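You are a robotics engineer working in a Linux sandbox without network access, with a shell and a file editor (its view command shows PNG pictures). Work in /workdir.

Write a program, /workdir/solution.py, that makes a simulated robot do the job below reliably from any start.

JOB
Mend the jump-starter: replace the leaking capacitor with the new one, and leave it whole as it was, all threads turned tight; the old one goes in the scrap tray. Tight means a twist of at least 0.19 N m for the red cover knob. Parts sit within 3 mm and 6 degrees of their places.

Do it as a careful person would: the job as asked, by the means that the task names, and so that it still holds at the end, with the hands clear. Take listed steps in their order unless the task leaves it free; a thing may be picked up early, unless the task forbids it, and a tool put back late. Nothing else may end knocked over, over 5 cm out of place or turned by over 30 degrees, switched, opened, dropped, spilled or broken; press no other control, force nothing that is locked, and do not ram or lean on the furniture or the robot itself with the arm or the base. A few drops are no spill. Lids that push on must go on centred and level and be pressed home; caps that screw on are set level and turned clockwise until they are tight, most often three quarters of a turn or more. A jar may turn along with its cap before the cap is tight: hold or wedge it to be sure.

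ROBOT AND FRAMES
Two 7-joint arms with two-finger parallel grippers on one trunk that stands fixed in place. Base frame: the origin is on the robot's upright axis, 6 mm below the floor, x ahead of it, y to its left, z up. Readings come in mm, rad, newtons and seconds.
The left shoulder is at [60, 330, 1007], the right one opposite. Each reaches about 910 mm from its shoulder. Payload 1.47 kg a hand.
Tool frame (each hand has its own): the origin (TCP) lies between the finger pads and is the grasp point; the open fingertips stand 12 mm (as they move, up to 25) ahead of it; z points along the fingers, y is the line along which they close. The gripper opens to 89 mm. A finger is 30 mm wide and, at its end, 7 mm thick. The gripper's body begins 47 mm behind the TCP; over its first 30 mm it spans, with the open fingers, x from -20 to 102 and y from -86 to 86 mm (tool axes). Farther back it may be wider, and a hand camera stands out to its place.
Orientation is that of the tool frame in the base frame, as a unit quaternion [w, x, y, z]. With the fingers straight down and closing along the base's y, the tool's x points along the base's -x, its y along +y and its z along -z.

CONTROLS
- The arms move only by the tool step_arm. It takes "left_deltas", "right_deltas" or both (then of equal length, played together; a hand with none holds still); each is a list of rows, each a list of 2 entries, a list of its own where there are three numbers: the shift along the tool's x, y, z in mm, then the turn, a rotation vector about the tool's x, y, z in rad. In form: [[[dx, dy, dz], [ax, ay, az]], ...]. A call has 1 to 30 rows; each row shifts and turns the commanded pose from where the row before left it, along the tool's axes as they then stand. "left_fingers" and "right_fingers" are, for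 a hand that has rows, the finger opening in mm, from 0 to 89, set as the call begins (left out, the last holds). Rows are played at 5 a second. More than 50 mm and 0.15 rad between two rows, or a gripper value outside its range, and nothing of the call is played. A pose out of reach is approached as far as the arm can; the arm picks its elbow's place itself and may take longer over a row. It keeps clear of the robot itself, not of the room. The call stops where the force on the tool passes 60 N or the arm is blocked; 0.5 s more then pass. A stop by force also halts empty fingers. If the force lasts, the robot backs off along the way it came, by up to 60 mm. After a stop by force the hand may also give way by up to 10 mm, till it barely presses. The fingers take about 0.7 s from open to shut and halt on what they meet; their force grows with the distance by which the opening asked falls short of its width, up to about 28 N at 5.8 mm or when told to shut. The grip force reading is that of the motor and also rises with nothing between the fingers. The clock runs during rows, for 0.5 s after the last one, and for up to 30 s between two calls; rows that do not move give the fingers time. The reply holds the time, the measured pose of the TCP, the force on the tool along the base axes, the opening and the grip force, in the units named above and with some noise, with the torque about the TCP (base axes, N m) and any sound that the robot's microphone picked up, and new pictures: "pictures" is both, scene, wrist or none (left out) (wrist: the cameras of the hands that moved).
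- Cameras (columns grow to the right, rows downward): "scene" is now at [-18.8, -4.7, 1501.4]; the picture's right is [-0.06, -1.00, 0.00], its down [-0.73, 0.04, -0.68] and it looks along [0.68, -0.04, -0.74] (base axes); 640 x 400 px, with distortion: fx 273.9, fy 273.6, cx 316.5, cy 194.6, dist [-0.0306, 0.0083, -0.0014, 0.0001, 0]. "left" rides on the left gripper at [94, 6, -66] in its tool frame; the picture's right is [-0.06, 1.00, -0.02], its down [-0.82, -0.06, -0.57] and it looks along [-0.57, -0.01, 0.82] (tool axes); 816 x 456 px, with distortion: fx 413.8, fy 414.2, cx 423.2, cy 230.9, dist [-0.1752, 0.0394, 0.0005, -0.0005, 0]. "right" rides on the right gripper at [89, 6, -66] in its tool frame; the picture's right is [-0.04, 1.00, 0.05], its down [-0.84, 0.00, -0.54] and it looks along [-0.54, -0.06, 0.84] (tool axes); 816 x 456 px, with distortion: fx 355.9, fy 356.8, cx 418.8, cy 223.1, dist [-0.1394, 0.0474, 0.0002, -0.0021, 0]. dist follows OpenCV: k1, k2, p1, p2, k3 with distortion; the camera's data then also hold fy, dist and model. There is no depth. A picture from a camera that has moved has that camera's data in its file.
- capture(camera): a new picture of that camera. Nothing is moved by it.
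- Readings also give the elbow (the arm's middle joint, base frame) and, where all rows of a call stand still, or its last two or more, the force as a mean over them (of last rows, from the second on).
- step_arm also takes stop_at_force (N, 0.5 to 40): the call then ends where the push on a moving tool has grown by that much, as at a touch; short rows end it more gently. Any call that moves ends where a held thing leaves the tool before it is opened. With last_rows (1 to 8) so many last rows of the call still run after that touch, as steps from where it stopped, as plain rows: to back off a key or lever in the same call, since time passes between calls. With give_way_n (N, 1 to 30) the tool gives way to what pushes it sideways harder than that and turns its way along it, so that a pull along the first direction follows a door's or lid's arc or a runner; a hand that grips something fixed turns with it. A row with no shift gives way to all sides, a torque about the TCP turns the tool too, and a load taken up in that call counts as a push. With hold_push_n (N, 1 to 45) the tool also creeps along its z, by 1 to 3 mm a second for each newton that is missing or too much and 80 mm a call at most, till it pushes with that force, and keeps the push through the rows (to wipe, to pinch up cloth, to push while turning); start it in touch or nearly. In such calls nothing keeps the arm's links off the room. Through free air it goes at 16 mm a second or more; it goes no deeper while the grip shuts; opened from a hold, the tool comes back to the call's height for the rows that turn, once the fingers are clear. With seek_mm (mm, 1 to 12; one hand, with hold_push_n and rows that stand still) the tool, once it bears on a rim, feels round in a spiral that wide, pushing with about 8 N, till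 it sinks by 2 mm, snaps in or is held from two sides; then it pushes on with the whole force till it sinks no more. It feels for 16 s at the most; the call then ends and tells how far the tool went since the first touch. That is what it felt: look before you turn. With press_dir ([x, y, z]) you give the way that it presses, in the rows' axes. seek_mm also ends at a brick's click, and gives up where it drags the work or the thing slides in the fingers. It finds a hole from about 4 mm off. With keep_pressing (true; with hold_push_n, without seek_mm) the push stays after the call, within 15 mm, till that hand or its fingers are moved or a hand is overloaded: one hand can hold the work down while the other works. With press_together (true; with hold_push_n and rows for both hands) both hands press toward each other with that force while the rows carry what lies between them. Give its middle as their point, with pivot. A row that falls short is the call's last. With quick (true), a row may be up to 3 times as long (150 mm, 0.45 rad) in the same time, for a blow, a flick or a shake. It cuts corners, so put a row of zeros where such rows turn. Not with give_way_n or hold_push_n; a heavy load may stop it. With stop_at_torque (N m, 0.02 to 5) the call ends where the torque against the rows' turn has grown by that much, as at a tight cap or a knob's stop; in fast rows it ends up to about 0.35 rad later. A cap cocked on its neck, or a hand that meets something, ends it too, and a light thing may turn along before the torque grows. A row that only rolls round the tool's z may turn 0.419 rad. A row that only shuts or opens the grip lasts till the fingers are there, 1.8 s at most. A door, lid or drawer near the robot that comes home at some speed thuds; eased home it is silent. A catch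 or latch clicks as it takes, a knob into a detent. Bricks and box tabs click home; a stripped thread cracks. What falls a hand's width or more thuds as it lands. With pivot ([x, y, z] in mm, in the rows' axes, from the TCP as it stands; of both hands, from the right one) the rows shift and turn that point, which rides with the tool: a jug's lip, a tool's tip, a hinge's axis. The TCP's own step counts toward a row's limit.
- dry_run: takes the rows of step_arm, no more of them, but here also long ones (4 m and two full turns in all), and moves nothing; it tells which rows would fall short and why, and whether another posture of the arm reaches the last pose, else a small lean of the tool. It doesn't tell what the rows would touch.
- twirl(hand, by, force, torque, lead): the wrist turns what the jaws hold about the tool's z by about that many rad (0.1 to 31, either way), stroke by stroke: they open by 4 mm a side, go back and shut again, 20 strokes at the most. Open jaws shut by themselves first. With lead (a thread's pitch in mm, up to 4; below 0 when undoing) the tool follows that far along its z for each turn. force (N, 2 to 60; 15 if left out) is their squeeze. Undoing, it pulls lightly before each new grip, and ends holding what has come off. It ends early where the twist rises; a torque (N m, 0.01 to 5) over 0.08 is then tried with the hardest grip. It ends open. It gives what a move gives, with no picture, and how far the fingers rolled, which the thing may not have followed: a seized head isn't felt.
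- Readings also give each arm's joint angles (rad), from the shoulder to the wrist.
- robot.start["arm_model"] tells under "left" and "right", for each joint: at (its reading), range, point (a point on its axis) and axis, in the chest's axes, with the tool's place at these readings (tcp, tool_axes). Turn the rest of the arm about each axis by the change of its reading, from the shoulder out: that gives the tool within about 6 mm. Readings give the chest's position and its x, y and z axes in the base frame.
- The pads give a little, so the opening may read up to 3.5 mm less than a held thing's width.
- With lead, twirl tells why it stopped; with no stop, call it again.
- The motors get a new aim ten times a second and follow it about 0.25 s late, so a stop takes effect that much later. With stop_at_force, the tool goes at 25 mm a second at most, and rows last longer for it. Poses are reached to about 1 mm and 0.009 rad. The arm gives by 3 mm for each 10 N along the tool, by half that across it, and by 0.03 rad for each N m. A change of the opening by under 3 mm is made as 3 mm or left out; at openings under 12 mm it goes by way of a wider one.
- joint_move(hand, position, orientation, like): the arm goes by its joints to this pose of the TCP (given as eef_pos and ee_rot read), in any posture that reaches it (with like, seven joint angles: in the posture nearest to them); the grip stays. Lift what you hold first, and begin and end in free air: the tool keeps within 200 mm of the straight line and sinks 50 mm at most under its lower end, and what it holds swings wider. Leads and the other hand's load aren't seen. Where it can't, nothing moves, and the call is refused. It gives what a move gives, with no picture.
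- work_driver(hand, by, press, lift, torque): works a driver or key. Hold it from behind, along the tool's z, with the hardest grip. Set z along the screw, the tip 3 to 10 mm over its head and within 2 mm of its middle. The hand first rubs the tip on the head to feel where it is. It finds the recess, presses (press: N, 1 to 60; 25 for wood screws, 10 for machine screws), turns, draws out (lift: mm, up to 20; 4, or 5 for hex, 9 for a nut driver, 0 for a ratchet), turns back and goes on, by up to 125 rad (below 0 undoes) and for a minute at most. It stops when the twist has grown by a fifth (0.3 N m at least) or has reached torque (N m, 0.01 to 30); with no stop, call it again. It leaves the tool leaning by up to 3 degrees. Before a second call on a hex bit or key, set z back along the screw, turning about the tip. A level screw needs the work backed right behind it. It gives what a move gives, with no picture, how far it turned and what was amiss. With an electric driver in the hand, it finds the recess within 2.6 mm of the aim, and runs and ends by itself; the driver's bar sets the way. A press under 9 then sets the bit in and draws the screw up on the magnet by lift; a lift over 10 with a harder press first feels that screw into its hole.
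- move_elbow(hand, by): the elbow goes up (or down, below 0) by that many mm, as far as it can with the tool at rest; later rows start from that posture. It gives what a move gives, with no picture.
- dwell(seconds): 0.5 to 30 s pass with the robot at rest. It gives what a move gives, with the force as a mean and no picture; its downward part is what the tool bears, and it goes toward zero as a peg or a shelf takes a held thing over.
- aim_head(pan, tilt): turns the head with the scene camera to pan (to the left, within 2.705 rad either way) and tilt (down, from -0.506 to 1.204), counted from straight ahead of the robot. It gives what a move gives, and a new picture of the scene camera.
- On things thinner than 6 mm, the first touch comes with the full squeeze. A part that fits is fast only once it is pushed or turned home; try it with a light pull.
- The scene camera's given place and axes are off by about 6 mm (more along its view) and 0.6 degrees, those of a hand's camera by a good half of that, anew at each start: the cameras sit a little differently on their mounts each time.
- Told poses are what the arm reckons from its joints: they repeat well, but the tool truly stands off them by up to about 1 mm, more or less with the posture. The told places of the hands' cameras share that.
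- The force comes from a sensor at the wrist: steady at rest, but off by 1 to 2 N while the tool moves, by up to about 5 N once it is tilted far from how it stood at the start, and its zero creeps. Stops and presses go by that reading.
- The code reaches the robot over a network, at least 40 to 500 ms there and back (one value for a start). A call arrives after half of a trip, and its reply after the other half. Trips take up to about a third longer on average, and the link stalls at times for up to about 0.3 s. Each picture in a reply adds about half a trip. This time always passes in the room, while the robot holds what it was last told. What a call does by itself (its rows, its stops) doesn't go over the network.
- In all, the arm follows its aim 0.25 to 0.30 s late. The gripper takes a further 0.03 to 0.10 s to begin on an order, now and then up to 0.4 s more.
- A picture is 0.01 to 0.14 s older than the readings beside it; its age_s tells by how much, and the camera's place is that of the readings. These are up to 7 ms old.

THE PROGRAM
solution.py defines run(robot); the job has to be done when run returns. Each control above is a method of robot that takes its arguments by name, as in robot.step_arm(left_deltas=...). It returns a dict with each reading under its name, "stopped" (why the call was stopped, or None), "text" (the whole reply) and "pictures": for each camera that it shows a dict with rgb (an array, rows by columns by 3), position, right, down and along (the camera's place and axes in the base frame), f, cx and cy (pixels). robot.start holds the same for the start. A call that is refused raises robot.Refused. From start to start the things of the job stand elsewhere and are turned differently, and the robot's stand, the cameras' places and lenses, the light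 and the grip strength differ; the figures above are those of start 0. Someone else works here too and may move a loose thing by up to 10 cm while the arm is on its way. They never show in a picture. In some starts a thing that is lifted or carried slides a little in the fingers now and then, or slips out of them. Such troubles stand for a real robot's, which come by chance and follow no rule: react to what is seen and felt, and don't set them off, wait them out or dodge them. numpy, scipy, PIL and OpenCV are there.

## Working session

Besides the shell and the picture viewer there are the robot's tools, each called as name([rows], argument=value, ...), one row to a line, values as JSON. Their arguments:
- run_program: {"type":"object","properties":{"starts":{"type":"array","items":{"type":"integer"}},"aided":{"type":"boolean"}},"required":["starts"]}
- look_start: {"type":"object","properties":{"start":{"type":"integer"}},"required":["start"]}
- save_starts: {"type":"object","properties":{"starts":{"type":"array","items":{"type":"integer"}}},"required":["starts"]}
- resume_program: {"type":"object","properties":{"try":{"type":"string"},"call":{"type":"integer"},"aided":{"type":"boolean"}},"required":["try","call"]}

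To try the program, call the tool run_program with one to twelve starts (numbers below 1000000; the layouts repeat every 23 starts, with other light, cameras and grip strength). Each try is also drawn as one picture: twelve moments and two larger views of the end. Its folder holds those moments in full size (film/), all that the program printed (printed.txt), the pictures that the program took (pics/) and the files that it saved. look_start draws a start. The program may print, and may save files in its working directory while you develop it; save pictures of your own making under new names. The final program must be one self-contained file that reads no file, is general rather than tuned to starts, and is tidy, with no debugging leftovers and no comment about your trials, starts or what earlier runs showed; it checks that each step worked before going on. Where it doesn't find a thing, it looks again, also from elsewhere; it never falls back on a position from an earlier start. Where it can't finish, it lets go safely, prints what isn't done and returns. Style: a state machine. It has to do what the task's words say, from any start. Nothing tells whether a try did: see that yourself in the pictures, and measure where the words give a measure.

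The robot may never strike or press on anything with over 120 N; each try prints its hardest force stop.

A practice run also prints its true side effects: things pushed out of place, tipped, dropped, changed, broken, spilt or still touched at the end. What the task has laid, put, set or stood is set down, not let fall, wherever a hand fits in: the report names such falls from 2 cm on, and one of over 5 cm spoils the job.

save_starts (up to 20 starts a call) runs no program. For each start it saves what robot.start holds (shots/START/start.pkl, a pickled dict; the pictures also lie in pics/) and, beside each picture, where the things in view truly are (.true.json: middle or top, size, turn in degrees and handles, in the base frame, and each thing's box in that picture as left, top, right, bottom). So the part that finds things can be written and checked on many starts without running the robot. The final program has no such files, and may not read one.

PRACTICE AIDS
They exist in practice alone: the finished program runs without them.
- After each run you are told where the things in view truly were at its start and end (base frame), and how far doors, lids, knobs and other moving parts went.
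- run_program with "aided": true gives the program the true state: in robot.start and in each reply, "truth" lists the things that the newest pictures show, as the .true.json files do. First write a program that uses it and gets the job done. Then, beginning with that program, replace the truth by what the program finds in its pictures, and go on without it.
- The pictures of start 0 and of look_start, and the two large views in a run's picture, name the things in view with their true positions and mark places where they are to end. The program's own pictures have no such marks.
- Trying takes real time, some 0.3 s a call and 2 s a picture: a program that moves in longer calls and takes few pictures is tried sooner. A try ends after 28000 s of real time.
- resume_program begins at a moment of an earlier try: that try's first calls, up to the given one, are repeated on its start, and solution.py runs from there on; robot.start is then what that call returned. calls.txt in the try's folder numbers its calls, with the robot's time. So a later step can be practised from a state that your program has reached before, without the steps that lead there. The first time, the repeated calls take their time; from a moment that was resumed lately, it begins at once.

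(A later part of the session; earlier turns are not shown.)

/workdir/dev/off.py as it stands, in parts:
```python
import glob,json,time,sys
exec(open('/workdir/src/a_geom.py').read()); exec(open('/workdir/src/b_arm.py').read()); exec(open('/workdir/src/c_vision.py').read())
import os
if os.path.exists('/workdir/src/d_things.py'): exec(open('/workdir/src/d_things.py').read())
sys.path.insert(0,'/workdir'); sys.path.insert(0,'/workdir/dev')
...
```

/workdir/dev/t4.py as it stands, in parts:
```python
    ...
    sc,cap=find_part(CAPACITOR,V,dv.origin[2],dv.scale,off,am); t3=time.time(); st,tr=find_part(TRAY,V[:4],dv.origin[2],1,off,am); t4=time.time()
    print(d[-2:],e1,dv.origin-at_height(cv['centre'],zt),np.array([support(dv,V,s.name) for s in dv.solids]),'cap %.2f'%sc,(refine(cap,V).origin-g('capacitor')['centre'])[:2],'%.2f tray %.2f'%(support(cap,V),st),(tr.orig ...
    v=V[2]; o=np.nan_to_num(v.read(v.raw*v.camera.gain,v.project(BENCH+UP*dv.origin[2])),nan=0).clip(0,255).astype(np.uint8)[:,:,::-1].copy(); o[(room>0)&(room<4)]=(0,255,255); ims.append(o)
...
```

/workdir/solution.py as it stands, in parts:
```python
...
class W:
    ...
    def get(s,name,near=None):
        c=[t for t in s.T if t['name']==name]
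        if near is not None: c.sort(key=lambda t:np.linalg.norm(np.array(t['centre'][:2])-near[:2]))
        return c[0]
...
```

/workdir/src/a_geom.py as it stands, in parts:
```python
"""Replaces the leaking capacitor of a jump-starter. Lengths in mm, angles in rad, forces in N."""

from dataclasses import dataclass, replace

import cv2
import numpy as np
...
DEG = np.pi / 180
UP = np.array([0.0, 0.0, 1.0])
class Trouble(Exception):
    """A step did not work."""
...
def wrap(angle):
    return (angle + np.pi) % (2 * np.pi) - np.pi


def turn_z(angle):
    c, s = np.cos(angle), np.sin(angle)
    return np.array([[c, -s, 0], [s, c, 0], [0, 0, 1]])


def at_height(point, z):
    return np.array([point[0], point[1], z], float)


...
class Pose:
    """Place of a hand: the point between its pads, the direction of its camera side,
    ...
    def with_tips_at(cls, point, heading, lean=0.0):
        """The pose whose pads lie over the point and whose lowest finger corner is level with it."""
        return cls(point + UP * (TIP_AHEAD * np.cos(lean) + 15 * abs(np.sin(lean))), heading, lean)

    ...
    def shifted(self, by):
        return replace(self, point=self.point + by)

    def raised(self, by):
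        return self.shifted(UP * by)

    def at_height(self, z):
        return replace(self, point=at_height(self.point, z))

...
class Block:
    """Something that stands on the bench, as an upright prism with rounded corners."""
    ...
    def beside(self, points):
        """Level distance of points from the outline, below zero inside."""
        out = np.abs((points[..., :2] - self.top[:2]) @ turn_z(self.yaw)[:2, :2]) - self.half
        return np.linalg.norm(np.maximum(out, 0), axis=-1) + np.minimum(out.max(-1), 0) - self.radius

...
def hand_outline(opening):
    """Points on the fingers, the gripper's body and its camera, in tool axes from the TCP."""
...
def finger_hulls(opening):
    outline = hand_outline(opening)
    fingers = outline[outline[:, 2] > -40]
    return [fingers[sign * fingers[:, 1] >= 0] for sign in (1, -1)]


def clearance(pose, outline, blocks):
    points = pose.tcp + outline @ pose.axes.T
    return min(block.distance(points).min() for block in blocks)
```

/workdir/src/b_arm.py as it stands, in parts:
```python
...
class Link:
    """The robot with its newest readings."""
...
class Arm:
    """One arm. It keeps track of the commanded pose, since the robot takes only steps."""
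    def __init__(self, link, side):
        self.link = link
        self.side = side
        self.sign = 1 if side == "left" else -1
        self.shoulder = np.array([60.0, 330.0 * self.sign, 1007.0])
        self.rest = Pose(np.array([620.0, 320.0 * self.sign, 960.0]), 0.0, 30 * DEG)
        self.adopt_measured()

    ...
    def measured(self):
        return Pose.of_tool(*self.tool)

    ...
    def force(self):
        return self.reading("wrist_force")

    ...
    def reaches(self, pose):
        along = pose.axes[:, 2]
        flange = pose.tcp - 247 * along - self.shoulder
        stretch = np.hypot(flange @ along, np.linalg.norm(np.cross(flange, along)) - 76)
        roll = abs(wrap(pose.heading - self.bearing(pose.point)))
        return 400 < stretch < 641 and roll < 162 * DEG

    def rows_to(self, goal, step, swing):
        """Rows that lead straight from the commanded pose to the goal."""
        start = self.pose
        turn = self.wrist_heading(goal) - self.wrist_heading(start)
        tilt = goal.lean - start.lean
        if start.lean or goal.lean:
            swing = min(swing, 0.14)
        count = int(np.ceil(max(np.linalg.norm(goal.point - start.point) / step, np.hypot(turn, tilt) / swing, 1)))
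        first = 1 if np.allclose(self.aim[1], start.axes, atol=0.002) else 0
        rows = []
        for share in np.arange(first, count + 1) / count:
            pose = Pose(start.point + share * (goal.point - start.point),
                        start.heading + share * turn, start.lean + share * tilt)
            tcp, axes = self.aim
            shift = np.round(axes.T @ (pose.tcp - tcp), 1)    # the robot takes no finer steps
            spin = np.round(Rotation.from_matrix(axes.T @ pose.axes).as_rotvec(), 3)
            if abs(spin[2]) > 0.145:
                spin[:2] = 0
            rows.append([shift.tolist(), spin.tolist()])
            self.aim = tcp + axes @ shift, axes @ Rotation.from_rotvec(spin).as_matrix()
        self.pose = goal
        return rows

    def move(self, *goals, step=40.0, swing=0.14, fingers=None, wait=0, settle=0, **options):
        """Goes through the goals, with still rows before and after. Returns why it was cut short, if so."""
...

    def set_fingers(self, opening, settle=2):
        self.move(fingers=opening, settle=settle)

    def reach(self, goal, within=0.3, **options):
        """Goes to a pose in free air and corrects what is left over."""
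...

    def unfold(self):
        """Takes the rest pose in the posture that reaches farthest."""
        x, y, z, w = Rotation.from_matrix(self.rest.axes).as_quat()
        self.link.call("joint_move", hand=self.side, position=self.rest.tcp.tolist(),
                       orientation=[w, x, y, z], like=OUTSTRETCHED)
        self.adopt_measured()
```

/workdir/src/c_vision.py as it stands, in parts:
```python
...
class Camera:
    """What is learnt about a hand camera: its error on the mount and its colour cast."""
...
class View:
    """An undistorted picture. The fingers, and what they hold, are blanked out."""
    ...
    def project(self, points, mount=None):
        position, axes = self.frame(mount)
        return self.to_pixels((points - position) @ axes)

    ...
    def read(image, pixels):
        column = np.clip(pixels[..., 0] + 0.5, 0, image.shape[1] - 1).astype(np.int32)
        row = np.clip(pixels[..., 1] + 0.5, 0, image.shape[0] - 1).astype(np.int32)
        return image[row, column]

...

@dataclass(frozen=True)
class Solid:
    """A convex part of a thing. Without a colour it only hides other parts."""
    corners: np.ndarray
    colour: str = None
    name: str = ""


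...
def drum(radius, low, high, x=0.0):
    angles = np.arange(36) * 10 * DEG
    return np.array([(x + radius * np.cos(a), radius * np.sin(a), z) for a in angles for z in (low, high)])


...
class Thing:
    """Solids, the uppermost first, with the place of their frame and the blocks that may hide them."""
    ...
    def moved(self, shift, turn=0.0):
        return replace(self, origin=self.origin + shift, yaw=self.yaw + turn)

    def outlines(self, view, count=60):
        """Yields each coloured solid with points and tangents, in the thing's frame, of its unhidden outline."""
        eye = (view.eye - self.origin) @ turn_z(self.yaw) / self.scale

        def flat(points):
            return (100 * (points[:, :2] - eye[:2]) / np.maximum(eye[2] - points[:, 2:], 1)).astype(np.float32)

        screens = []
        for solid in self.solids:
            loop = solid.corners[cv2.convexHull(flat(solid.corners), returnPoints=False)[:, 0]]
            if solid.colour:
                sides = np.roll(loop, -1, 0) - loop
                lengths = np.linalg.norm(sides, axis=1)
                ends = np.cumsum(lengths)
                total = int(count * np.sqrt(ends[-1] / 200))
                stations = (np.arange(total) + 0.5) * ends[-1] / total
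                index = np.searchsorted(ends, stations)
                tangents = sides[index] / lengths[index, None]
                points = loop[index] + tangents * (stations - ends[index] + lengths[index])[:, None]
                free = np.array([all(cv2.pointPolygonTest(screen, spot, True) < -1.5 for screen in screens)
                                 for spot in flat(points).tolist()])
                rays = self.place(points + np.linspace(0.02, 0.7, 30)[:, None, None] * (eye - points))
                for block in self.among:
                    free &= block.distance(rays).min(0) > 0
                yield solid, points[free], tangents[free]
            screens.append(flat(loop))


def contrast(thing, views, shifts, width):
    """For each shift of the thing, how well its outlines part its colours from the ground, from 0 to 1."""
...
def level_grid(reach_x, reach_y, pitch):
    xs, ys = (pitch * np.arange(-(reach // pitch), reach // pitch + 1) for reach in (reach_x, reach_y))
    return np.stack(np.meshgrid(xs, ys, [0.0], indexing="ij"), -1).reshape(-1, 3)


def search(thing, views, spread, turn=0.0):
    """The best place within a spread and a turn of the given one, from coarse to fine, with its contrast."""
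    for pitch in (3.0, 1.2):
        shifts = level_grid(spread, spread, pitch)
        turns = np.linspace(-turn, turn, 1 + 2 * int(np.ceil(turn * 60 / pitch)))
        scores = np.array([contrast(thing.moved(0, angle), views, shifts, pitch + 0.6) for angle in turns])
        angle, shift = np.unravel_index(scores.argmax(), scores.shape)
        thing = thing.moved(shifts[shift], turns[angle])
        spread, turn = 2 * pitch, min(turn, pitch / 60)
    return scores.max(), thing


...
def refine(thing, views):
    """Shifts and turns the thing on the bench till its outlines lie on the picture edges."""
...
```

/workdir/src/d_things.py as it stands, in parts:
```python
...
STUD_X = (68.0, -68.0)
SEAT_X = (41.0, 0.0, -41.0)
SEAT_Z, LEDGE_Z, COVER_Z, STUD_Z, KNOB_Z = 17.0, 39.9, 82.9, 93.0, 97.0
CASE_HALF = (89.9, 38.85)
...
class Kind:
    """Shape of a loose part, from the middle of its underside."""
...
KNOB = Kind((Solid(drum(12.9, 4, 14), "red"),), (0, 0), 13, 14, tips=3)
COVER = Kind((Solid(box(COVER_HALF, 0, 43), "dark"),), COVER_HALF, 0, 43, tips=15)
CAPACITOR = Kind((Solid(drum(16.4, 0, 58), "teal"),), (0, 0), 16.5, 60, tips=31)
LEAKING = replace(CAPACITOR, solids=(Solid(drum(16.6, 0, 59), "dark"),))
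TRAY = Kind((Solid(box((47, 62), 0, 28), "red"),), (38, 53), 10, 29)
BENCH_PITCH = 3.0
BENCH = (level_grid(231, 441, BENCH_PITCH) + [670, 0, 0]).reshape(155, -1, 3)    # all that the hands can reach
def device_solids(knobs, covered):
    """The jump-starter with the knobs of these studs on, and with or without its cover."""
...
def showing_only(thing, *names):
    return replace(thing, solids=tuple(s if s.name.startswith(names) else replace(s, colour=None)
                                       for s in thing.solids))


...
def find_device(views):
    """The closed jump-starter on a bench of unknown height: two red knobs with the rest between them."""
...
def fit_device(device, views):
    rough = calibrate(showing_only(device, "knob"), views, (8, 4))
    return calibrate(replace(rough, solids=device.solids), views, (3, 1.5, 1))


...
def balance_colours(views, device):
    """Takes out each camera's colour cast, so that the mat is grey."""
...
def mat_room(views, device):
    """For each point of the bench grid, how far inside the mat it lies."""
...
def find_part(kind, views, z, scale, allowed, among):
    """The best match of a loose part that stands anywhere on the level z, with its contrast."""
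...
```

View /tmp/m.png

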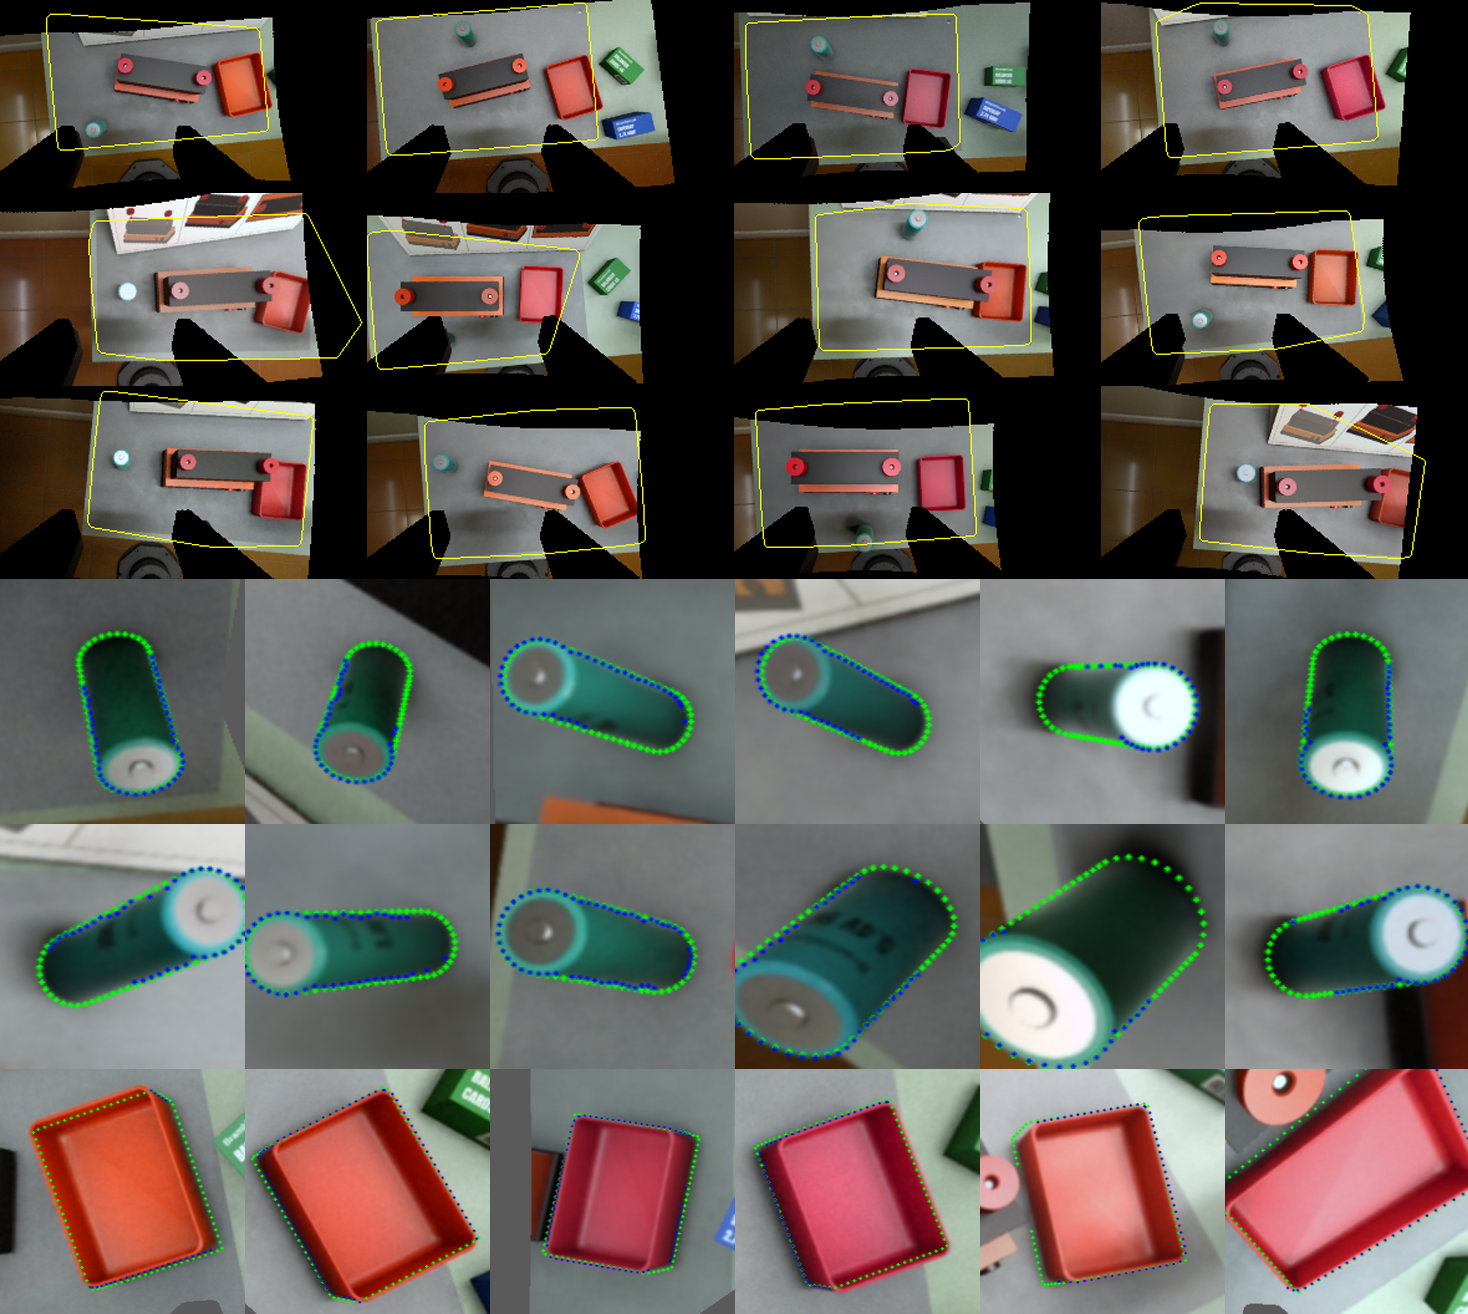

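```bash
cd /workdir && python3 - <<'EOF'
s=open('src/c_vision.py').read()
s=s.replace('''    """A convex part of a thing. Without a colour it only hides other parts."""
    corners: np.ndarray
    colour: str = None
    name: str = ""
''','''    """A convex part of a thing. Without a colour it only hides other parts; an inlay is a gap in the colour."""
    corners: np.ndarray
    colour: str = None
    name: str = ""
    inlay: bool = False
''')
s=s.replace("free = np.array([all(cv2.pointPolygonTest(screen, spot, True) < -1.5 for screen in screens)\n","free = np.array([solid.inlay or all(cv2.pointPolygonTest(s, spot, True) < -1.5 for s in screens)\n")
s=s.replace("yield solid, points[free], tangents[free]","yield solid, points[free], tangents[free] * (-1 if solid.inlay else 1)")
old=s[s.index("    for pitch in (3.0, 1.2):"):s.index("@dataclass(frozen=True)\nclass Edges")]
new='''    best = 0.0
    for pitch, width in ((3.0, 4.0), (1.2, 1.5)):
        shifts = level_grid(spread, spread, pitch)
        turns = np.linspace(-turn, turn, 1 + 2 * int(np.ceil(turn * 60 / pitch)))
        scores = np.array([contrast(thing.moved(0, angle), views, shifts, width) for angle in turns])
        scores -= 0.015 * np.linalg.norm(shifts, axis=1) / spread
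        angle, shift = np.unravel_index(scores.argmax(), scores.shape)
        thing, best = thing.moved(shifts[shift], turns[angle]), max(best, scores.max())
        spread, turn = 2 * pitch, min(turn, pitch / 60)
    return best, thing


'''
s=s.replace(old,new)
open('src/c_vision.py','w').write(s)
s=open('src/d_things.py').read()
s=s.replace('''CAPACITOR = Kind((Solid(drum(16.4, 0, 58), "teal"),), (0, 0), 16.5, 60, tips=31)''','''CAPACITOR = Kind((Solid(drum(16.4, 0, 58), "teal", "can"), Solid(drum(13.2, 58, 58.01), "teal", "top", inlay=True)),
                 (0, 0), 16.5, 60, tips=31)''')
open('src/d_things.py','w').write(s)
s=open('src/b_arm.py').read()
s=s.replace("Pose(np.array([620.0, 320.0 * self.sign, 960.0]), 0.0, 30 * DEG)","Pose(np.array([560.0, 430.0 * self.sign, 970.0]), 60 * DEG * self.sign)")
s=s.replace('''    def unfold(self):''','''    def ease(self, goal, force=8.0, **options):
        """Goes slowly to a pose, where nothing should be in the way."""
        if self.move(goal, step=5, stop_at_force=force, **options):
            raise Trouble(f"the {self.side} hand met something on its way")

    def touch_down(self, goal, force=3.0):
        """Lowers the hand till it bears on something. Returns how far over the goal that was, or None."""
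        height = np.inf
        for _ in range(5):
            if not self.move(goal.raised(-5), step=1.4, stop_at_force=force):
                return None
            before, height = height, self.measured.point[2] - goal.point[2]
            if height < 1.5 or before - height < 0.7:
                break
        return height

    def unfold(self):''')
open('src/b_arm.py','w').write(s)
s=open('src/a_geom.py').read()
s=s.replace('''def clearance(pose, outline, blocks):
    points = pose.tcp + outline @ pose.axes.T
''','''SIGHT_LINE = np.linspace((23, 0, -13), (69, 0, -48), 4)    # from between the fingers toward the camera


def clearance(pose, outline, blocks):
    points = pose.tcp + np.vstack([outline, SIGHT_LINE]) @ pose.axes.T
''')
open('src/a_geom.py','w').write(s)
EOF
cat > src/e_place.py <<'EOF'
# ---------------------------------------------------------------- the workplace

@dataclass(eq=False)
class Part:
    name: str
    kind: Kind
    thing: Thing = None    # where it stands loose; None while it is fitted, held or lost

    @property
    def block(self):
        return block_of(self.kind, self.thing)


def block_of(kind, thing):
    return Block(thing.place([0, 0, kind.height]), np.multiply(kind.half, thing.scale), thing.yaw,
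                 kind.radius * thing.scale)


class Workplace:
    """What is known about the things on the bench."""

    def __init__(self, case, views):
        self.case = case
        self.room = mat_room(views, case)
        self.knobs = [Part("left knob", KNOB), Part("right knob", KNOB)]
        self.cover = Part("cover", COVER)
        self.old = Part("leaking capacitor", LEAKING)
        self.new = Part("new capacitor", CAPACITOR)
        self.tray = Part("scrap tray", TRAY)
        self.parts = [self.tray, self.new, self.cover, *self.knobs, self.old]
        self.fitted = {self.cover, self.old, *self.knobs}
        self.seat = None

    @property
    def scale(self):
        return self.case.scale

    @property
    def bench_z(self):
        return self.case.origin[2]

    @property
    def free_z(self):
        """Over this height nothing is in the way."""
        return self.bench_z + KNOB_Z * self.scale + 12

    @property
    def loose(self):
        return [part for part in self.parts if part.thing]

    @property
    def device(self):
        studs = [k for k, knob in enumerate(self.knobs) if knob in self.fitted]
        return replace(self.case, solids=device_solids(studs, self.cover in self.fitted),
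                       among=tuple(part.block for part in self.loose))

    def in_case(self, kind, x, z):
        return replace(self.case, solids=kind.solids, origin=self.case.place([x, 0, z]), among=())

    def home(self, part):
        """The part where it belongs in the jump-starter."""
        if part in self.knobs:
            return self.in_case(KNOB, STUD_X[self.knobs.index(part)], COVER_Z)
        if part is self.cover:
            return self.in_case(COVER, 0, LEDGE_Z)
        return self.in_case(part.kind, SEAT_X[self.seat], SEAT_Z)

    def blocks(self, *without):
        """All that stands on the bench, but for some parts."""
        case = self.case
        blocks = [Block(case.place([0, 0, LEDGE_Z]), np.multiply(CASE_HALF, case.scale), case.yaw, 3)]
        blocks += [Block(case.place([x, 0, STUD_Z]), radius=3) for x in STUD_X]
        blocks += [block_of(CAPACITOR, self.in_case(CAPACITOR, x, SEAT_Z))
                   for seat, x in enumerate(SEAT_X) if seat != self.seat]
        blocks += [block_of(part.kind, self.home(part)) for part in self.fitted - set(without)
                   if part is not self.old or self.seat is not None]
        return (*blocks, *(part.block for part in self.loose if part not in without))

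    def obstacles(self, *without):
        """The blocks with the bench, and with room for the leaflet that leans back behind the work."""
        blocks = self.blocks()
        back = max(b.top[0] + b.radius + np.abs(turn_z(b.yaw)[0, :2]) @ b.half for b in blocks) + 20
        stairs = [Block(np.array([back + run + 500, 0, self.bench_z + 2 * run + 40]), (500, 900))
                  for run in range(0, 100, 20)]
        return (*self.blocks(*without), *stairs, Block(self.case.origin - 2 * UP, (900, 900)))

    def room_at(self, points):
        index = np.round((points - BENCH[0, 0])[..., :2] / BENCH_PITCH).astype(int)
        index = np.clip(index, 0, np.array(self.room.shape) - 1)
        return self.room[index[..., 0], index[..., 1]]

    def free_places(self, part, near):
        """Yields the part at places on the mat with room for the fingers, the nearest first."""
        blocks = self.blocks(part)
        if part is not self.cover and self.cover in self.fitted:
            blocks += tuple(block_of(COVER, place)
                            for place in islice(self.free_places(self.cover, self.case.origin), 1))
        spots = BENCH[::2, ::2].reshape(-1, 3) + UP * self.bench_z
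        half = (np.array(part.kind.half) + part.kind.radius) * self.scale
        rim = np.array([(x, y, 0) for x in np.linspace(-half[0], half[0], 9) for y in (-half[1], 0, half[1])])
        ranked = []
        for turn in (0,) if part.kind.is_round else (0, 15 * DEG, -15 * DEG, 90 * DEG):
            points = spots[:, None] + rim @ turn_z(self.case.yaw + turn).T
            apart = np.min([block.beside(points).min(1) for block in blocks], axis=0)
            inside = self.room_at(points).min(1)
            fit = (apart > 22) & (inside > 4) & (points[..., 0].max(1) < self.case.origin[0] + 25)
            fit &= points[..., 1].min(1) > self.tray.thing.origin[1] - 20
            cost = (np.linalg.norm(spots[:, :2] - near[:2], axis=1) + 30 * abs(turn)
                    + 6 * np.maximum(32 - apart, 0) + 3 * np.maximum(25 - inside, 0))
            ranked += [(c, turn, tuple(spot)) for c, spot in zip(cost[fit], spots[fit])]
        for _, turn, spot in sorted(ranked):
            yield Thing(part.kind.solids, np.array(spot), self.case.yaw + turn, self.scale)

    def find_loose(self, part, views):
        """Looks for a part all over the mat."""
        part.thing = None
        blocks = self.blocks()
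        allowed = np.all([self.room > 0] + [block.beside(BENCH) > 5 for block in blocks], axis=0)
        score, thing = find_part(part.kind, views, self.bench_z, 1.0 if part is self.tray else self.scale,
                                 allowed, blocks)
        if score > 0.4:
            part.thing = thing
        return part.thing


EOF
cat > src/f_hands.py <<'EOF'
# ---------------------------------------------------------------- handling

LEANS = np.arange(0, 37, 4) * DEG
AROUND = np.array(sorted(range(-150, 151, 15), key=abs)) * DEG
FINGER_ROOM = 16.0    # how much wider than a part the fingers open


@dataclass(frozen=True)
class Hold:
    """A part in a hand: its underside lies so far ahead of the pads, along the heading, and below them."""
    arm: Arm
    part: Part
    ahead: float
    below: float

    def pose_for(self, place, like):
        """The pose, with heading and lean like another, that has the part at this place."""
        return replace(like, point=place.origin - turn_z(like.heading) @ [self.ahead, 0, -self.below])


class Hands:
    """Looking, reaching, picking up and setting down."""

    def __init__(self, link):
        self.link = link
        self.arms = [Arm(link, "left"), Arm(link, "right")]
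        self.cameras = {arm: Camera() for arm in self.arms}
        self.work = None
        self.hold = None

    # Looking

    def look(self, arm):
        picture = self.link.call("capture", camera=arm.side)["pictures"][arm.side]
        tcp, axes = arm.tool
        hidden = [tcp + hull @ axes.T for hull in finger_hulls(arm.gap)]
        if self.hold and self.hold.arm is arm:
            kind, scale = self.hold.part.kind, self.work.scale
            hidden.append(arm.measured.point + drum(kind.radius * scale + 1, -3, kind.height * scale)
                          - UP * self.hold.below)
        return View(picture, self.cameras[arm], hidden)

    def overview(self, x=660.0):
        """Pictures of the whole bench from above."""
        views = []
        for arm in reversed(self.arms):
            self.make_way(arm)
            for y in (230.0, 50.0):
                arm.move(Pose(np.array([x, y * arm.sign, 965.0]), 0.0, 35 * DEG), fingers=89, settle=1)
                views.append(self.look(arm))
        return views

    def look_at(self, arm, target, heading, lean=0.0, height=70.0):
        """A picture with the target near its middle, from this high over it or higher."""
        pose = Pose(target, heading, lean)
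        height = max(height, self.carry_z(pose) - target[2])
        eye, ray = pose.axes @ [92, 0, -78], pose.axes @ [-0.5, 0, 0.866]
        pose = pose.shifted(at_height(ray * (eye[2] + height) / ray[2] - eye, height))
        self.travel(arm, arm.drawn_in(pose), settle=1)
        return self.look(arm)

    def sight_case(self, view):
        """Brings the place of the case up to date."""
        score, found = search(self.work.device, [view], 12, 8 * DEG)
        found = refine(showing_only(found, "case", "knob"), [view])
        if score < 0.5 or support(found, [view], "case") < 0.5:
            raise Trouble("the jump-starter is not where it was")
        self.work.case = found

    def sight_part(self, part, view):
        """Brings the place of a loose part up to date."""
        guess = replace(part.thing, among=self.work.blocks(part))
        score, found = search(guess, [view], 15, 0.0 if part.kind.is_round else 8 * DEG)
        if score < 0.45:
            raise Trouble(f"the {part.name} is not where it was")
        part.thing = refine(found, [view])

    # Planning

    def opening(self, kind):
        return kind.width * self.work.scale + FINGER_ROOM

    def grasp(self, arm, kind, place, lean, obstacles):
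        """The best pose of this lean in which the arm can hold and lift a part at a place, or None."""
        tips = place.place([0, 0, kind.tips])
        outline = hand_outline(self.opening(kind))
        headings = [place.yaw, place.yaw + np.pi]
        if kind.is_round:
            headings += list(arm.bearing(tips) + AROUND)
        best, most = None, 2.5
        for heading in headings:
            pose = Pose.with_tips_at(tips, heading, lean)
            if arm.reaches(pose) and arm.reaches(pose.raised(self.work.free_z - place.origin[2])):
                room = min(clearance(pose, outline, obstacles[:-1]), 14)
                if room > most + 0.5:
                    best, most = pose, room
        return best

    def ways(self, point):
        """Arms and leans to work at a point with, the most upright and nearest first."""
        arms = sorted(self.arms, key=lambda arm: np.linalg.norm(point - arm.shoulder))
        return [(arm, lean) for lean in LEANS for arm in arms]

    def plan_carry(self, part, source, target=None):
        """The arm with its poses for taking a part from the source to the target, or to any free place."""
        obstacles = self.work.obstacles(part, *([self.work.tray] if part is self.work.old else []))
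        for arm, lean in self.ways(source.origin):
            pick = self.grasp(arm, part.kind, source, lean, obstacles)
            if pick and (self.grasp(arm, part.kind, target, lean, obstacles) if target
                         else self.plan_parking(arm, part, pick)):
                return arm, pick
        return None

    def plan_parking(self, arm, part, pose):
        """A free place for the part, with the pose for setting it down there from this one, or None."""
        obstacles = self.work.obstacles(part)
        for place in islice(self.work.free_places(part, pose.point), 0, 900, 3):
            easy = arm.reaches(Pose(at_height(place.origin, self.work.free_z + 60), arm.bearing(place.origin)))
            put = easy and self.grasp(arm, part.kind, place, pose.lean, obstacles)
            if put:
                return place, put
        return None

    # Moving

    def carry_z(self, pose):
        hanging = Pose.with_tips_at(np.zeros(3), 0, pose.lean).point[2]
        return self.work.free_z + (max(hanging, self.hold.below) if self.hold else hanging)

    def rise(self, arm):
        if self.work and arm.pose.point[2] < self.carry_z(arm.pose) - 3:
            arm.move(arm.pose.at_height(self.carry_z(arm.pose)), step=20)

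    def withdraw(self, arm):
        if np.linalg.norm(arm.pose.point - arm.rest.point) > 10:
            self.rise(arm)
            arm.move(arm.rest)

    def make_way(self, arm):
        self.withdraw(self.arms[1 - self.arms.index(arm)])

    def travel(self, arm, goal, **options):
        """Goes over everything to the goal, or to the lowest free height over it."""
        self.make_way(arm)
        self.rise(arm)
        goal = goal.at_height(max(goal.point[2], self.carry_z(goal)))
        for _ in range(3):
            stop = arm.move(goal, step=30 if self.hold else 45, **options)
            self.check_hold()
            if not stop:
                return
        raise Trouble(f"the {arm.side} arm was held up: {stop}")

    def check_hold(self):
        hold = self.hold
        if hold and abs(hold.arm.gap - hold.part.kind.width * self.work.scale) > 4:
            self.hold = None
            raise Trouble(f"the {hold.part.name} is not in the fingers")

    def straddle(self, arm, grasp):
        """Lowers the open fingers round a part."""
        arm.reach(grasp.at_height(arm.pose.point[2]), within=1.0)
        arm.ease(grasp)
        arm.reach(grasp, within=0.5)

    def take_hold(self, arm, part, place):
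        """Shuts the fingers on a part at a place."""
        arm.set_fingers(0)
        if abs(arm.gap - part.kind.width * self.work.scale) > 3:
            raise Trouble(f"the fingers missed the {part.name}")
        pose = arm.measured
        ahead, _, up = (place.origin - pose.point) @ turn_z(pose.heading)
        self.hold = Hold(arm, part, ahead, -up)
        part.thing = None

    def pick_up(self, arm, part, grasp):
        """Takes a loose part, with a look from afar and one from close by."""
        planned = part.thing
        top = planned.place([0, 0, part.kind.height])
        arm.set_fingers(89 if part is self.work.cover else self.opening(part.kind), settle=0)
        self.sight_part(part, self.look_at(arm, top, grasp.heading, grasp.lean, 90 if part is self.work.cover else 0))
        over = grasp.raised((part.kind.height - part.kind.tips) * planned.scale + 12)
        self.travel(arm, following(over, planned, part.thing), fingers=self.opening(part.kind))
        arm.ease(following(over, planned, part.thing), settle=1)
        if part.kind.is_round:
            self.sight_part(part, self.look(arm))
        self.straddle(arm, following(grasp, planned, part.thing))
        self.take_hold(arm, part, part.thing)

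    def set_down(self, place, like):
        """Stands the held part at a place and lets go of it."""
        arm, part = self.hold.arm, self.hold.part
        pose = self.hold.pose_for(place, like)
        self.travel(arm, pose)
        arm.move(pose.raised(9), step=5, stop_at_force=5)
        height = arm.touch_down(pose)
        self.check_hold()
        if height is None or height > 12:
            raise Trouble(f"the {part.name} finds no footing")
        self.let_go()
        part.thing = place

    def let_go(self):
        hold, self.hold = self.hold, None
        hold.arm.set_fingers(self.opening(hold.part.kind))
        self.rise(hold.arm)

    def park(self):
        """Sets the held part down on a free place."""
        plan = self.plan_parking(self.hold.arm, self.hold.part, self.hold.arm.pose)
        if not plan:
            raise Trouble(f"there is no free place for the {self.hold.part.name}")
        self.set_down(*plan)


def following(pose, before, after):
    """The pose carried along with a thing that was seen at another place."""
    turn = after.yaw - before.yaw
    return Pose(after.origin + turn_z(turn) @ (pose.point - before.origin), pose.heading + turn, pose.lean)


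EOF
python3 - <<'EOF'
s=open('/workdir/src/a_geom.py').read()
s=s.replace("from dataclasses import dataclass, replace\n","from dataclasses import dataclass, replace\nfrom itertools import islice\n")
open('/workdir/src/a_geom.py','w').write(s)
s=open('/workdir/src/b_arm.py').read()
s=s.replace('''    def rows_to(''','''    def drawn_in(self, pose):
        """The pose, drawn toward the shoulder and turned off the wrist's stop as far as need be."""
        bearing = self.bearing(pose.point)
        pose = replace(pose, heading=bearing + np.clip(wrap(pose.heading - bearing), -160 * DEG, 160 * DEG))
        nearer = (pose.shifted(turn_z(bearing) @ [-by, 0, 0]) for by in range(0, 300, 4))
        return next((near for near in nearer if self.reaches(near)), pose)

    def rows_to(''')
s=s.replace('''    def set_fingers(self, opening, settle=2):
        self.move(fingers=opening, settle=settle)''','''    def set_fingers(self, opening, settle=1):
        self.move(fingers=opening, wait=1, settle=settle)''')
open('/workdir/src/b_arm.py','w').write(s)
EOF
cat > src/g_job.py <<'EOF'
# ---------------------------------------------------------------- the job

LEAD = 1.0 / (2 * np.pi)    # rise of a knob for each rad that it is undone
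MOST_TURNS = 9
SNUG_TWIST = 0.13
TIGHT_TWIST = 0.19
AIMED_TWIST = 0.30
TRIES = 4


class Job:
    """The state machine. Each state is a method that does one step, checks it and returns the next state."""

    def __init__(self, robot):
        self.hands = Hands(Link(robot))
        self.work = None
        self.scrapped = False
        self.tight = set()
        self.setbacks = {}

    def run(self):
        state = self.survey
        while state:
            try:
                state = state()
            except Trouble as trouble:
                print(f"{state.__name__}: {trouble}")
                self.setbacks[state] = self.setbacks.get(state, 0) + 1
                state = self.recover if self.work and self.setbacks[state] <= TRIES else self.give_up

    def next_step(self):
        """The first step that is still to be done."""
        work = self.work
        knobs_on = [knob in work.fitted for knob in work.knobs]
        if work.new not in work.fitted:
            if any(knobs_on):
                return self.remove_knob
            if work.cover in work.fitted:
                return self.remove_cover
            if work.seat is None:
                return self.find_leak
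            return self.fit_capacitor if self.scrapped else self.scrap_capacitor
        if work.cover not in work.fitted:
            return self.fit_cover
        if not all(knobs_on):
            return self.fit_knob
        return self.tighten if len(self.tight) < len(work.knobs) else self.finish

    # States

    def survey(self):
        hands = self.hands
        for arm in hands.arms:
            arm.unfold()
        for x in (660.0, 730.0, 610.0):
            views = hands.overview(x)
            device = find_device(views)
            if device:
                break
        else:
            raise Trouble("the jump-starter is not to be seen")
        balance_colours(views, device)
        hands.work = Workplace(device, views)
        top = device.place([0, 0, COVER_Z])
        for arm in reversed(hands.arms):
            bearing = arm.bearing(top)
            views.append(hands.look_at(arm, top, bearing, 35 * DEG))
            over = arm.drawn_in(Pose(top + 85 * UP, bearing))
            for roll in (-120, 0, 120):
                hands.travel(arm, over.turned(roll * DEG * arm.sign), swing=0.41, settle=1)
                views.append(hands.look(arm))
        work = hands.work = Workplace(fit_device(device, views), views)
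        self.work = work
        for part in (work.tray, work.new):
            if not work.find_loose(part, views):
                raise Trouble(f"the {part.name} is not to be seen")
        return self.next_step()

    def remove_knob(self):
        work, hands = self.work, self.hands
        knob = next(knob for knob in work.knobs if knob in work.fitted)
        arm, grasp, sweep = self.plan_turning(knob, lambda arm, pose: hands.plan_parking(arm, knob, pose))
        place = self.sight_knob(arm, knob, grasp.lean)
        grasp = replace(grasp, point=at_height(place.origin, grasp.point[2]))
        hands.travel(arm, grasp, fingers=hands.opening(KNOB), swing=0.41)
        hands.straddle(arm, grasp)
        below = grasp.point[2] - place.origin[2]
        for _ in range(int(MOST_TURNS * 2 * np.pi / sweep)):
            if not self.stroke_and_tug(arm, grasp, sweep) and not arm.move(arm.pose.raised(10), step=2, stop_at_force=4):
                break
            grasp = grasp.raised(LEAD * sweep)
            self.swing_back(arm, grasp)
        else:
            raise Trouble(f"the {knob.name} does not come off")
        work.fitted.remove(knob)
        hands.hold = Hold(arm, knob, 0.0, below)
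        hands.park()
        return self.next_step()

    def remove_cover(self):
        self.take_out(self.work.cover, None, STUD_Z - LEDGE_Z)
        self.hands.park()
        return self.next_step()

    def find_leak(self):
        work, hands = self.work, self.hands
        arm, _ = hands.ways(work.case.origin)[0]
        for heading in (work.case.yaw, work.case.yaw + np.pi, 0.0):
            view = self.view_case(arm, heading)
            stains = [self.stain(view, x) for x in SEAT_X]
            clean, worst = sorted(stains)[-2:]
            if worst > clean + 0.5:
                work.seat = stains.index(worst)
                return self.next_step()
        raise Trouble("no capacitor is seen to leak")

    def scrap_capacitor(self):
        work, hands = self.work, self.hands
        if work.old in work.fitted:
            self.take_out(work.old, self.scrap_place(), LEDGE_Z - SEAT_Z)
        else:
            self.fetch(work.old, self.scrap_place())
        arm = hands.hold.arm
        put = hands.grasp(arm, LEAKING, self.scrap_place(), arm.pose.lean, work.obstacles(work.tray))
        if not put:
            hands.park()
            return self.next_step()
        hands.sight_part(work.tray, hands.look_at(arm, work.tray.thing.origin, put.heading, put.lean))
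        hands.set_down(self.scrap_place(), put)
        self.scrapped = True
        return self.next_step()

    def fit_capacitor(self):
        work = self.work
        arm = self.put_in(work.new, LEDGE_Z - SEAT_Z)
        view = self.view_case(arm, arm.pose.heading)
        _, seated = search(work.home(work.new), [view], 3)
        if support(refine(seated, [view]), [view], "top") < 0.5:
            print("the new capacitor's top is not seen clearly")
        return self.next_step()

    def fit_cover(self):
        arm = self.put_in(self.work.cover, STUD_Z - LEDGE_Z)
        return self.next_step()

    def fit_knob(self):
        work, hands = self.work, self.hands
        knob = next(knob for knob in work.knobs if knob not in work.fitted)
        obstacles = work.obstacles(knob)
        arm, grasp, sweep = self.plan_turning(
            knob, lambda arm, pose: hands.grasp(arm, KNOB, knob.thing, pose.lean, obstacles))
        self.view_case(arm, self.outboard(knob), work.home(knob).origin)
        hands.pick_up(arm, knob, hands.grasp(arm, KNOB, knob.thing, grasp.lean, obstacles))
        grasp = self.start_thread(knob, grasp.turned(sweep), sweep)
        hands.hold = None
        work.fitted.add(knob)
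        turned = sweep
        lowest = Pose.with_tips_at(work.home(knob).place([0, 0, KNOB.tips]), 0, grasp.lean).point[2]
        while turned < MOST_TURNS * 2 * np.pi:
            grasp = grasp.at_height(max(grasp.point[2] - LEAD * sweep, lowest))
            self.swing_back(arm, grasp)
            if arm.move(grasp.turned(-sweep).raised(-LEAD * sweep), swing=0.3, fingers=0, wait=2,
                        stop_at_torque=SNUG_TWIST):
                break
            turned += sweep
        arm.set_fingers(hands.opening(KNOB))
        self.sight_knob(arm, knob, grasp.lean)
        return self.next_step()

    def tighten(self):
        """Each hand takes the knob on its side, so that one holds the case while the other turns."""
        work, hands = self.work, self.hands
        plans = [self.plan_tightening(arm, knob) for arm, knob in zip(hands.arms, work.knobs)]
        grasps = []
        for arm, knob, plan in reversed(list(zip(hands.arms, work.knobs, plans))):
            place = self.sight_knob(arm, knob, 0.0)
            grasps.insert(0, replace(plan, point=at_height(place.origin, plan.point[2])))
        idle = []
        for arm, knob, grasp in zip(hands.arms, work.knobs, grasps):
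            hands.rise(arm)
            arm.reach(grasp.at_height(hands.carry_z(grasp)), within=1.0, fingers=hands.opening(KNOB))
            _, place = search(work.home(knob), [view := hands.look(arm)], 6)
            place = refine(place, [view])
            hands.straddle(arm, replace(grasp, point=at_height(place.origin, grasp.point[2])))
            idle.append(arm.twist)
            arm.set_fingers(0)
        for arm, knob, zero in zip(hands.arms, work.knobs, idle):
            twist = self.wrench(arm, zero)
            print(f"the {knob.name} is turned to {twist:.2f} N m")
            if twist > TIGHT_TWIST + 0.03:
                self.tight.add(knob)
        for arm in hands.arms:
            arm.set_fingers(hands.opening(KNOB))
        for arm in hands.arms:
            hands.withdraw(arm)
        if len(self.tight) < len(work.knobs):
            raise Trouble("a knob does not get tight")
        return self.next_step()

    def finish(self):
        print("The capacitor is replaced and the jump-starter is closed.")

    def recover(self):
        return self.give_up

    def give_up(self):
        print("not done")

    # Looking at the jump-starter

    def outboard(self, knob):
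        return self.work.case.yaw + np.pi * self.work.knobs.index(knob)

    def view_case(self, arm, heading, toward=None):
        middle = self.work.case.place([0, 0, COVER_Z])
        arm.set_fingers(89, settle=0)
        view = self.hands.look_at(arm, middle if toward is None else (middle + toward) / 2, heading)
        self.hands.sight_case(view)
        return view

    def sight_knob(self, arm, knob, lean):
        view = self.view_case(arm, self.outboard(knob), self.work.home(knob).origin)
        if support(self.work.home(knob), [view]) < 0.5:
            raise Trouble(f"the {knob.name} is not in its place")
        return self.work.home(knob)

    def stain(self, view, x):
        """How much a seat's capacitor looks crusted brown on top rather than grey in a teal rim."""
        capacitor = self.work.in_case(CAPACITOR, x, SEAT_Z)
        brown = view.read(view.share["red"], view.project(capacitor.place(drum(9, 58, 59))))
        rim = contrast(showing_only(capacitor, "top"), [view], level_grid(1, 1, 1.0), 1.5).max()
        return np.nan_to_num(brown).mean() - rim

    # Carrying

    def scrap_place(self):
        return Thing(LEAKING.solids, self.work.tray.thing.origin + 4 * UP, self.work.tray.thing.yaw, self.work.scale)

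    def take_out(self, part, target, depth):
        """Lifts a fitted part clear of the jump-starter."""
        work, hands = self.work, self.hands
        planned = work.home(part)
        plan = hands.plan_carry(part, planned, target) or hands.plan_carry(part, planned)
        if not plan:
            raise Trouble(f"no hand gets at the {part.name}")
        arm, grasp = plan
        self.view_case(arm, grasp.heading, planned.origin)
        grasp = following(grasp, planned, work.home(part))
        hands.travel(arm, grasp, fingers=hands.opening(part.kind))
        hands.straddle(arm, grasp)
        hands.take_hold(arm, part, work.home(part))
        arm.ease(grasp.raised(depth * work.scale + 3), force=12)
        work.fitted.remove(part)

    def fetch(self, part, target):
        """Picks a loose part up so that it can go to the target."""
        hands = self.hands
        plan = hands.plan_carry(part, part.thing, target)
        if not plan:
            raise Trouble(f"no hand gets at the {part.name}")
        hands.pick_up(plan[0], part, plan[1])

    def put_in(self, part, depth):
        """Takes a loose part to its place in the jump-starter and lowers it home. Returns the arm."""
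        work, hands = self.work, self.hands
        self.fetch(part, work.home(part))
        arm = hands.hold.arm
        put = hands.grasp(arm, part.kind, work.home(part), arm.pose.lean, work.obstacles())
        hands.travel(arm, put, settle=1)
        if part.kind.is_round:
            hands.sight_case(hands.look(arm))
        put = hands.hold.pose_for(work.home(part), put)
        arm.ease(put.raised(depth * work.scale + 5))
        arm.reach(arm.pose)
        arm.move(put.raised(20), step=3, stop_at_force=4)
        height = arm.touch_down(put, 4)
        if height is not None and height > 2.5:
            arm.move(settle=5, hold_push_n=8, seek_mm=4)
            height = arm.touch_down(arm.pose.at_height(put.point[2]), 4)
        hands.check_hold()
        if height is None or height > 2.5:
            raise Trouble(f"the {part.name} does not go home")
        work.fitted.add(part)
        hands.let_go()
        return arm

    # Turning

    def plan_turning(self, knob, suits):
        """The arm, its pose at the clockwise end of a stroke on the knob, and the stroke's sweep."""
        work, hands = self.work, self.hands
        tips = work.home(knob).place([0, 0, KNOB.tips])
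        outline, obstacles = hand_outline(hands.opening(KNOB)), work.obstacles(knob)
        for arm, lean in hands.ways(tips):
            sweep = (120 if lean else 240) * DEG
            for middle in (0, 30 * arm.sign, -30 * arm.sign):
                poses = [Pose.with_tips_at(tips, arm.bearing(tips) + middle * DEG + turn, lean)
                         for turn in np.linspace(-sweep / 2, sweep / 2, 9)]
                if all(arm.reaches(pose.raised(28)) and clearance(pose, outline, obstacles) > 2 for pose in poses):
                    if suits(arm, poses[0]):
                        return arm, poses[0], sweep
                    break
        raise Trouble(f"no hand gets at the {knob.name}")

    def stroke_and_tug(self, arm, grasp, turn):
        """Turns the knob and pulls it lightly. Tells whether the thread holds it."""
        idle = arm.force[2]
        end = grasp.turned(turn).raised(LEAD * turn)
        arm.move(end, end.raised(2), swing=0.41, fingers=0, wait=2, settle=2)
        return arm.force[2] - idle < -1.8

    def swing_back(self, arm, grasp):
        arm.move(grasp, swing=0.41, fingers=self.hands.opening(KNOB), wait=2)

    def start_thread(self, knob, like, sweep):
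        """Sets the held knob on its stud and turns it till the thread takes. Returns the stroke's first pose."""
        work, hands = self.work, self.hands
        arm = hands.hold.arm
        hands.travel(arm, like, settle=1)
        hands.sight_case(hands.look(arm))
        down = hands.hold.pose_for(work.home(knob), like)
        tip = (STUD_Z - COVER_Z) * work.scale
        arm.ease(down.raised(tip + 4))
        arm.reach(arm.pose)
        idle = arm.force[2]
        height = arm.touch_down(down.raised(5), 4)
        if height is not None and height + 5 > tip - 2.5:
            arm.move(settle=5, hold_push_n=6, seek_mm=2)
        grasp = down.at_height(arm.measured.point[2])
        end = grasp.turned(-sweep).raised(-LEAD * sweep)
        arm.move(grasp.raised(-1.2), end.raised(-1.2), end.raised(2), swing=0.3, settle=2)
        hands.check_hold()
        if arm.force[2] - idle > -1.8:
            raise Trouble(f"the {knob.name} does not take its thread")
        return grasp

    def plan_tightening(self, arm, knob):
        """A grasp that leans away from the other knob and leaves room for a short clockwise stroke."""
        tips = self.work.home(knob).place([0, 0, 2])
        outline, obstacles = hand_outline(self.hands.opening(KNOB)), self.work.obstacles(knob)
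        for lean in -LEANS[3:]:
            for back in (0, 10, -10, 20, -20, 30, 40):
                middle = Pose.with_tips_at(tips, self.outboard(knob) + back * DEG * arm.sign, lean)
                poses = [middle.turned(turn * DEG) for turn in (15, 0, -15)]
                if all(arm.reaches(pose.raised(26)) and clearance(pose, outline, obstacles) > 1 for pose in poses):
                    return poses[0]
        raise Trouble(f"the {arm.side} hand does not get at the {knob.name}")

    def wrench(self, arm, zero):
        """Turns the gripped knob in small steps till it is tight. Returns the twist that it bore."""
        grasp, twists = arm.pose, [0.0]
        for _ in range(4):
            for step in range(1, 11):
                arm.move(grasp.turned(-3 * DEG * step), settle=2)
                twists.append(arm.twist - zero)
                if min(twists[-2:]) > AIMED_TWIST - 0.02:
                    return twists[-1]
            self.swing_back(arm, grasp)
            arm.set_fingers(0)
        return max(map(min, zip(twists, twists[1:])))


def run(robot):
    Job(robot).run()
EOF
cat > dev/dbg.py <<'EOF'


# ---- development hooks
import sys, json, time, inspect, pickle
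np.set_printoptions(precision=1, suppress=True, linewidth=200)
_f=lambda v,d=1:'['+' '.join('%.*f'%(d,x) for x in v)+']'
_J=[None]; _T=[[]]; _n=[0]
_call=Link.call
def call(self,control,**k):
    r=_call(self,control,**k); _n[0]+=1
    names=[f.function for f in inspect.stack(0)[1:7] if f.function not in('move','run','call','w','<module>','<listcomp>','_run_code','run_path','_run_module_code')]
    if control=='capture':
        _T[0]=[t for t in r.get('truth',[]) if 'centre' in t]
        print('%d PIC'%_n[0],k['camera'],'/'.join(names[1:4])); return r
    side=k.get('hand') or ('left' if 'left_deltas' in k else 'right')
    if _J[0] is None: return r
    a=_J[0].hands.arms[side=='right']; m=a.measured
    print('%d %s t%.0f'%(_n[0],side[0],r['clock']),'/'.join(names[:3]),_f(m.point),'h%.1f l%.1f'%(m.heading/DEG,m.lean/DEG),'e'+_f(m.point-a.pose.point),'F'+_f(a.force),'tw%.2f'%a.twist,'g',a.gap)
    for ln in r['text'].split('\n'):
        if not ln.startswith(('clock','left_','right_','chest','head','stops so far')) and 'joints allow' not in ln: print('     |',ln.replace('the force on the tool changed by as much as was asked; the commanded pose now lies on the row\'s line, as far along as the tool got','touch')[:200])
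    return r
Link.call=call
def _err(th,name):
    c=[t for t in _T[0] if t['name']==name]
    if not c: return ''
    t=min(c,key=lambda t:np.linalg.norm(np.array(t['centre'][:2])-th.origin[:2]))
    return 'err '+_f(th.origin[:2]-t['centre'][:2])+' yaw %.1f z %.1f tilt %d'%(wrap(2*(th.yaw-t['yaw']*DEG))/2/DEG,th.origin[2]-t['foot_top_z'][0],t['tilt'])
_search=search
def search(thing,views,spread,turn=0.0):
    s,t=_search(thing,views,spread,turn)
    print('   search %.2f'%s,thing.solids[0].colour,_f(t.origin),'moved',_f((t.origin-thing.origin)[:2])); return s,t
_support=support
def support(thing,views,name=None):
    s=_support(thing,views,name); print('   support %.2f'%s,name); return s
def _after(cls,name,f):
    g=getattr(cls,name)
    def w(self,*a,**k):
        r=g(self,*a,**k); f(self,r,*a); return r
    w.__name__=name; setattr(cls,name,w)
_after(Hands,'sight_case',lambda s,r,*a:print('   CASE',_f(s.work.case.origin),'%.2f'%(s.work.case.yaw/DEG),'s%.3f'%s.work.scale,_err(s.work.case.moved(turn_z(s.work.case.yaw)@[0,1.2,0]),'jump-starter case')))
_N={'left knob':'red cover knob','right knob':'red cover knob','cover':'black cover','new capacitor':'capacitor'}
_after(Hands,'sight_part',lambda s,r,p,*a:print('   PART',p.name,_f(p.thing.origin),_err(p.thing,_N.get(p.name,p.name))))
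_after(Hands,'take_hold',lambda s,r,*a:print('   HOLD %.1f %.1f'%(s.hold.ahead,s.hold.below)))
_after(Job,'stain',lambda s,r,v,x:print('   STAIN %.2f'%r,_f((refine(showing_only(s.work.in_case(CAPACITOR,x,SEAT_Z),'top'),[v]).origin-s.work.case.origin)@turn_z(s.work.case.yaw)/s.work.scale)))
_after(Job,'next_step',lambda s,r:print('== STATE',r.__name__))
def run(robot):
    out=sys.stdout
    sys.stdout=open('log.txt','w',buffering=1)
    _J[0]=Job(robot); _J[0].run()
EOF
cat > build.sh <<'EOF'
#!/bin/sh
cd /workdir
cat src/[a-g]_*.py > solution.py
[ "$1" = dbg ] && cat dev/dbg.py $2 >> solution.py
python3 -m py_compile solution.py && wc -l solution.py
EOF
chmod +x build.sh; ./build.sh dbg
```

```text
1437 solution.py
```

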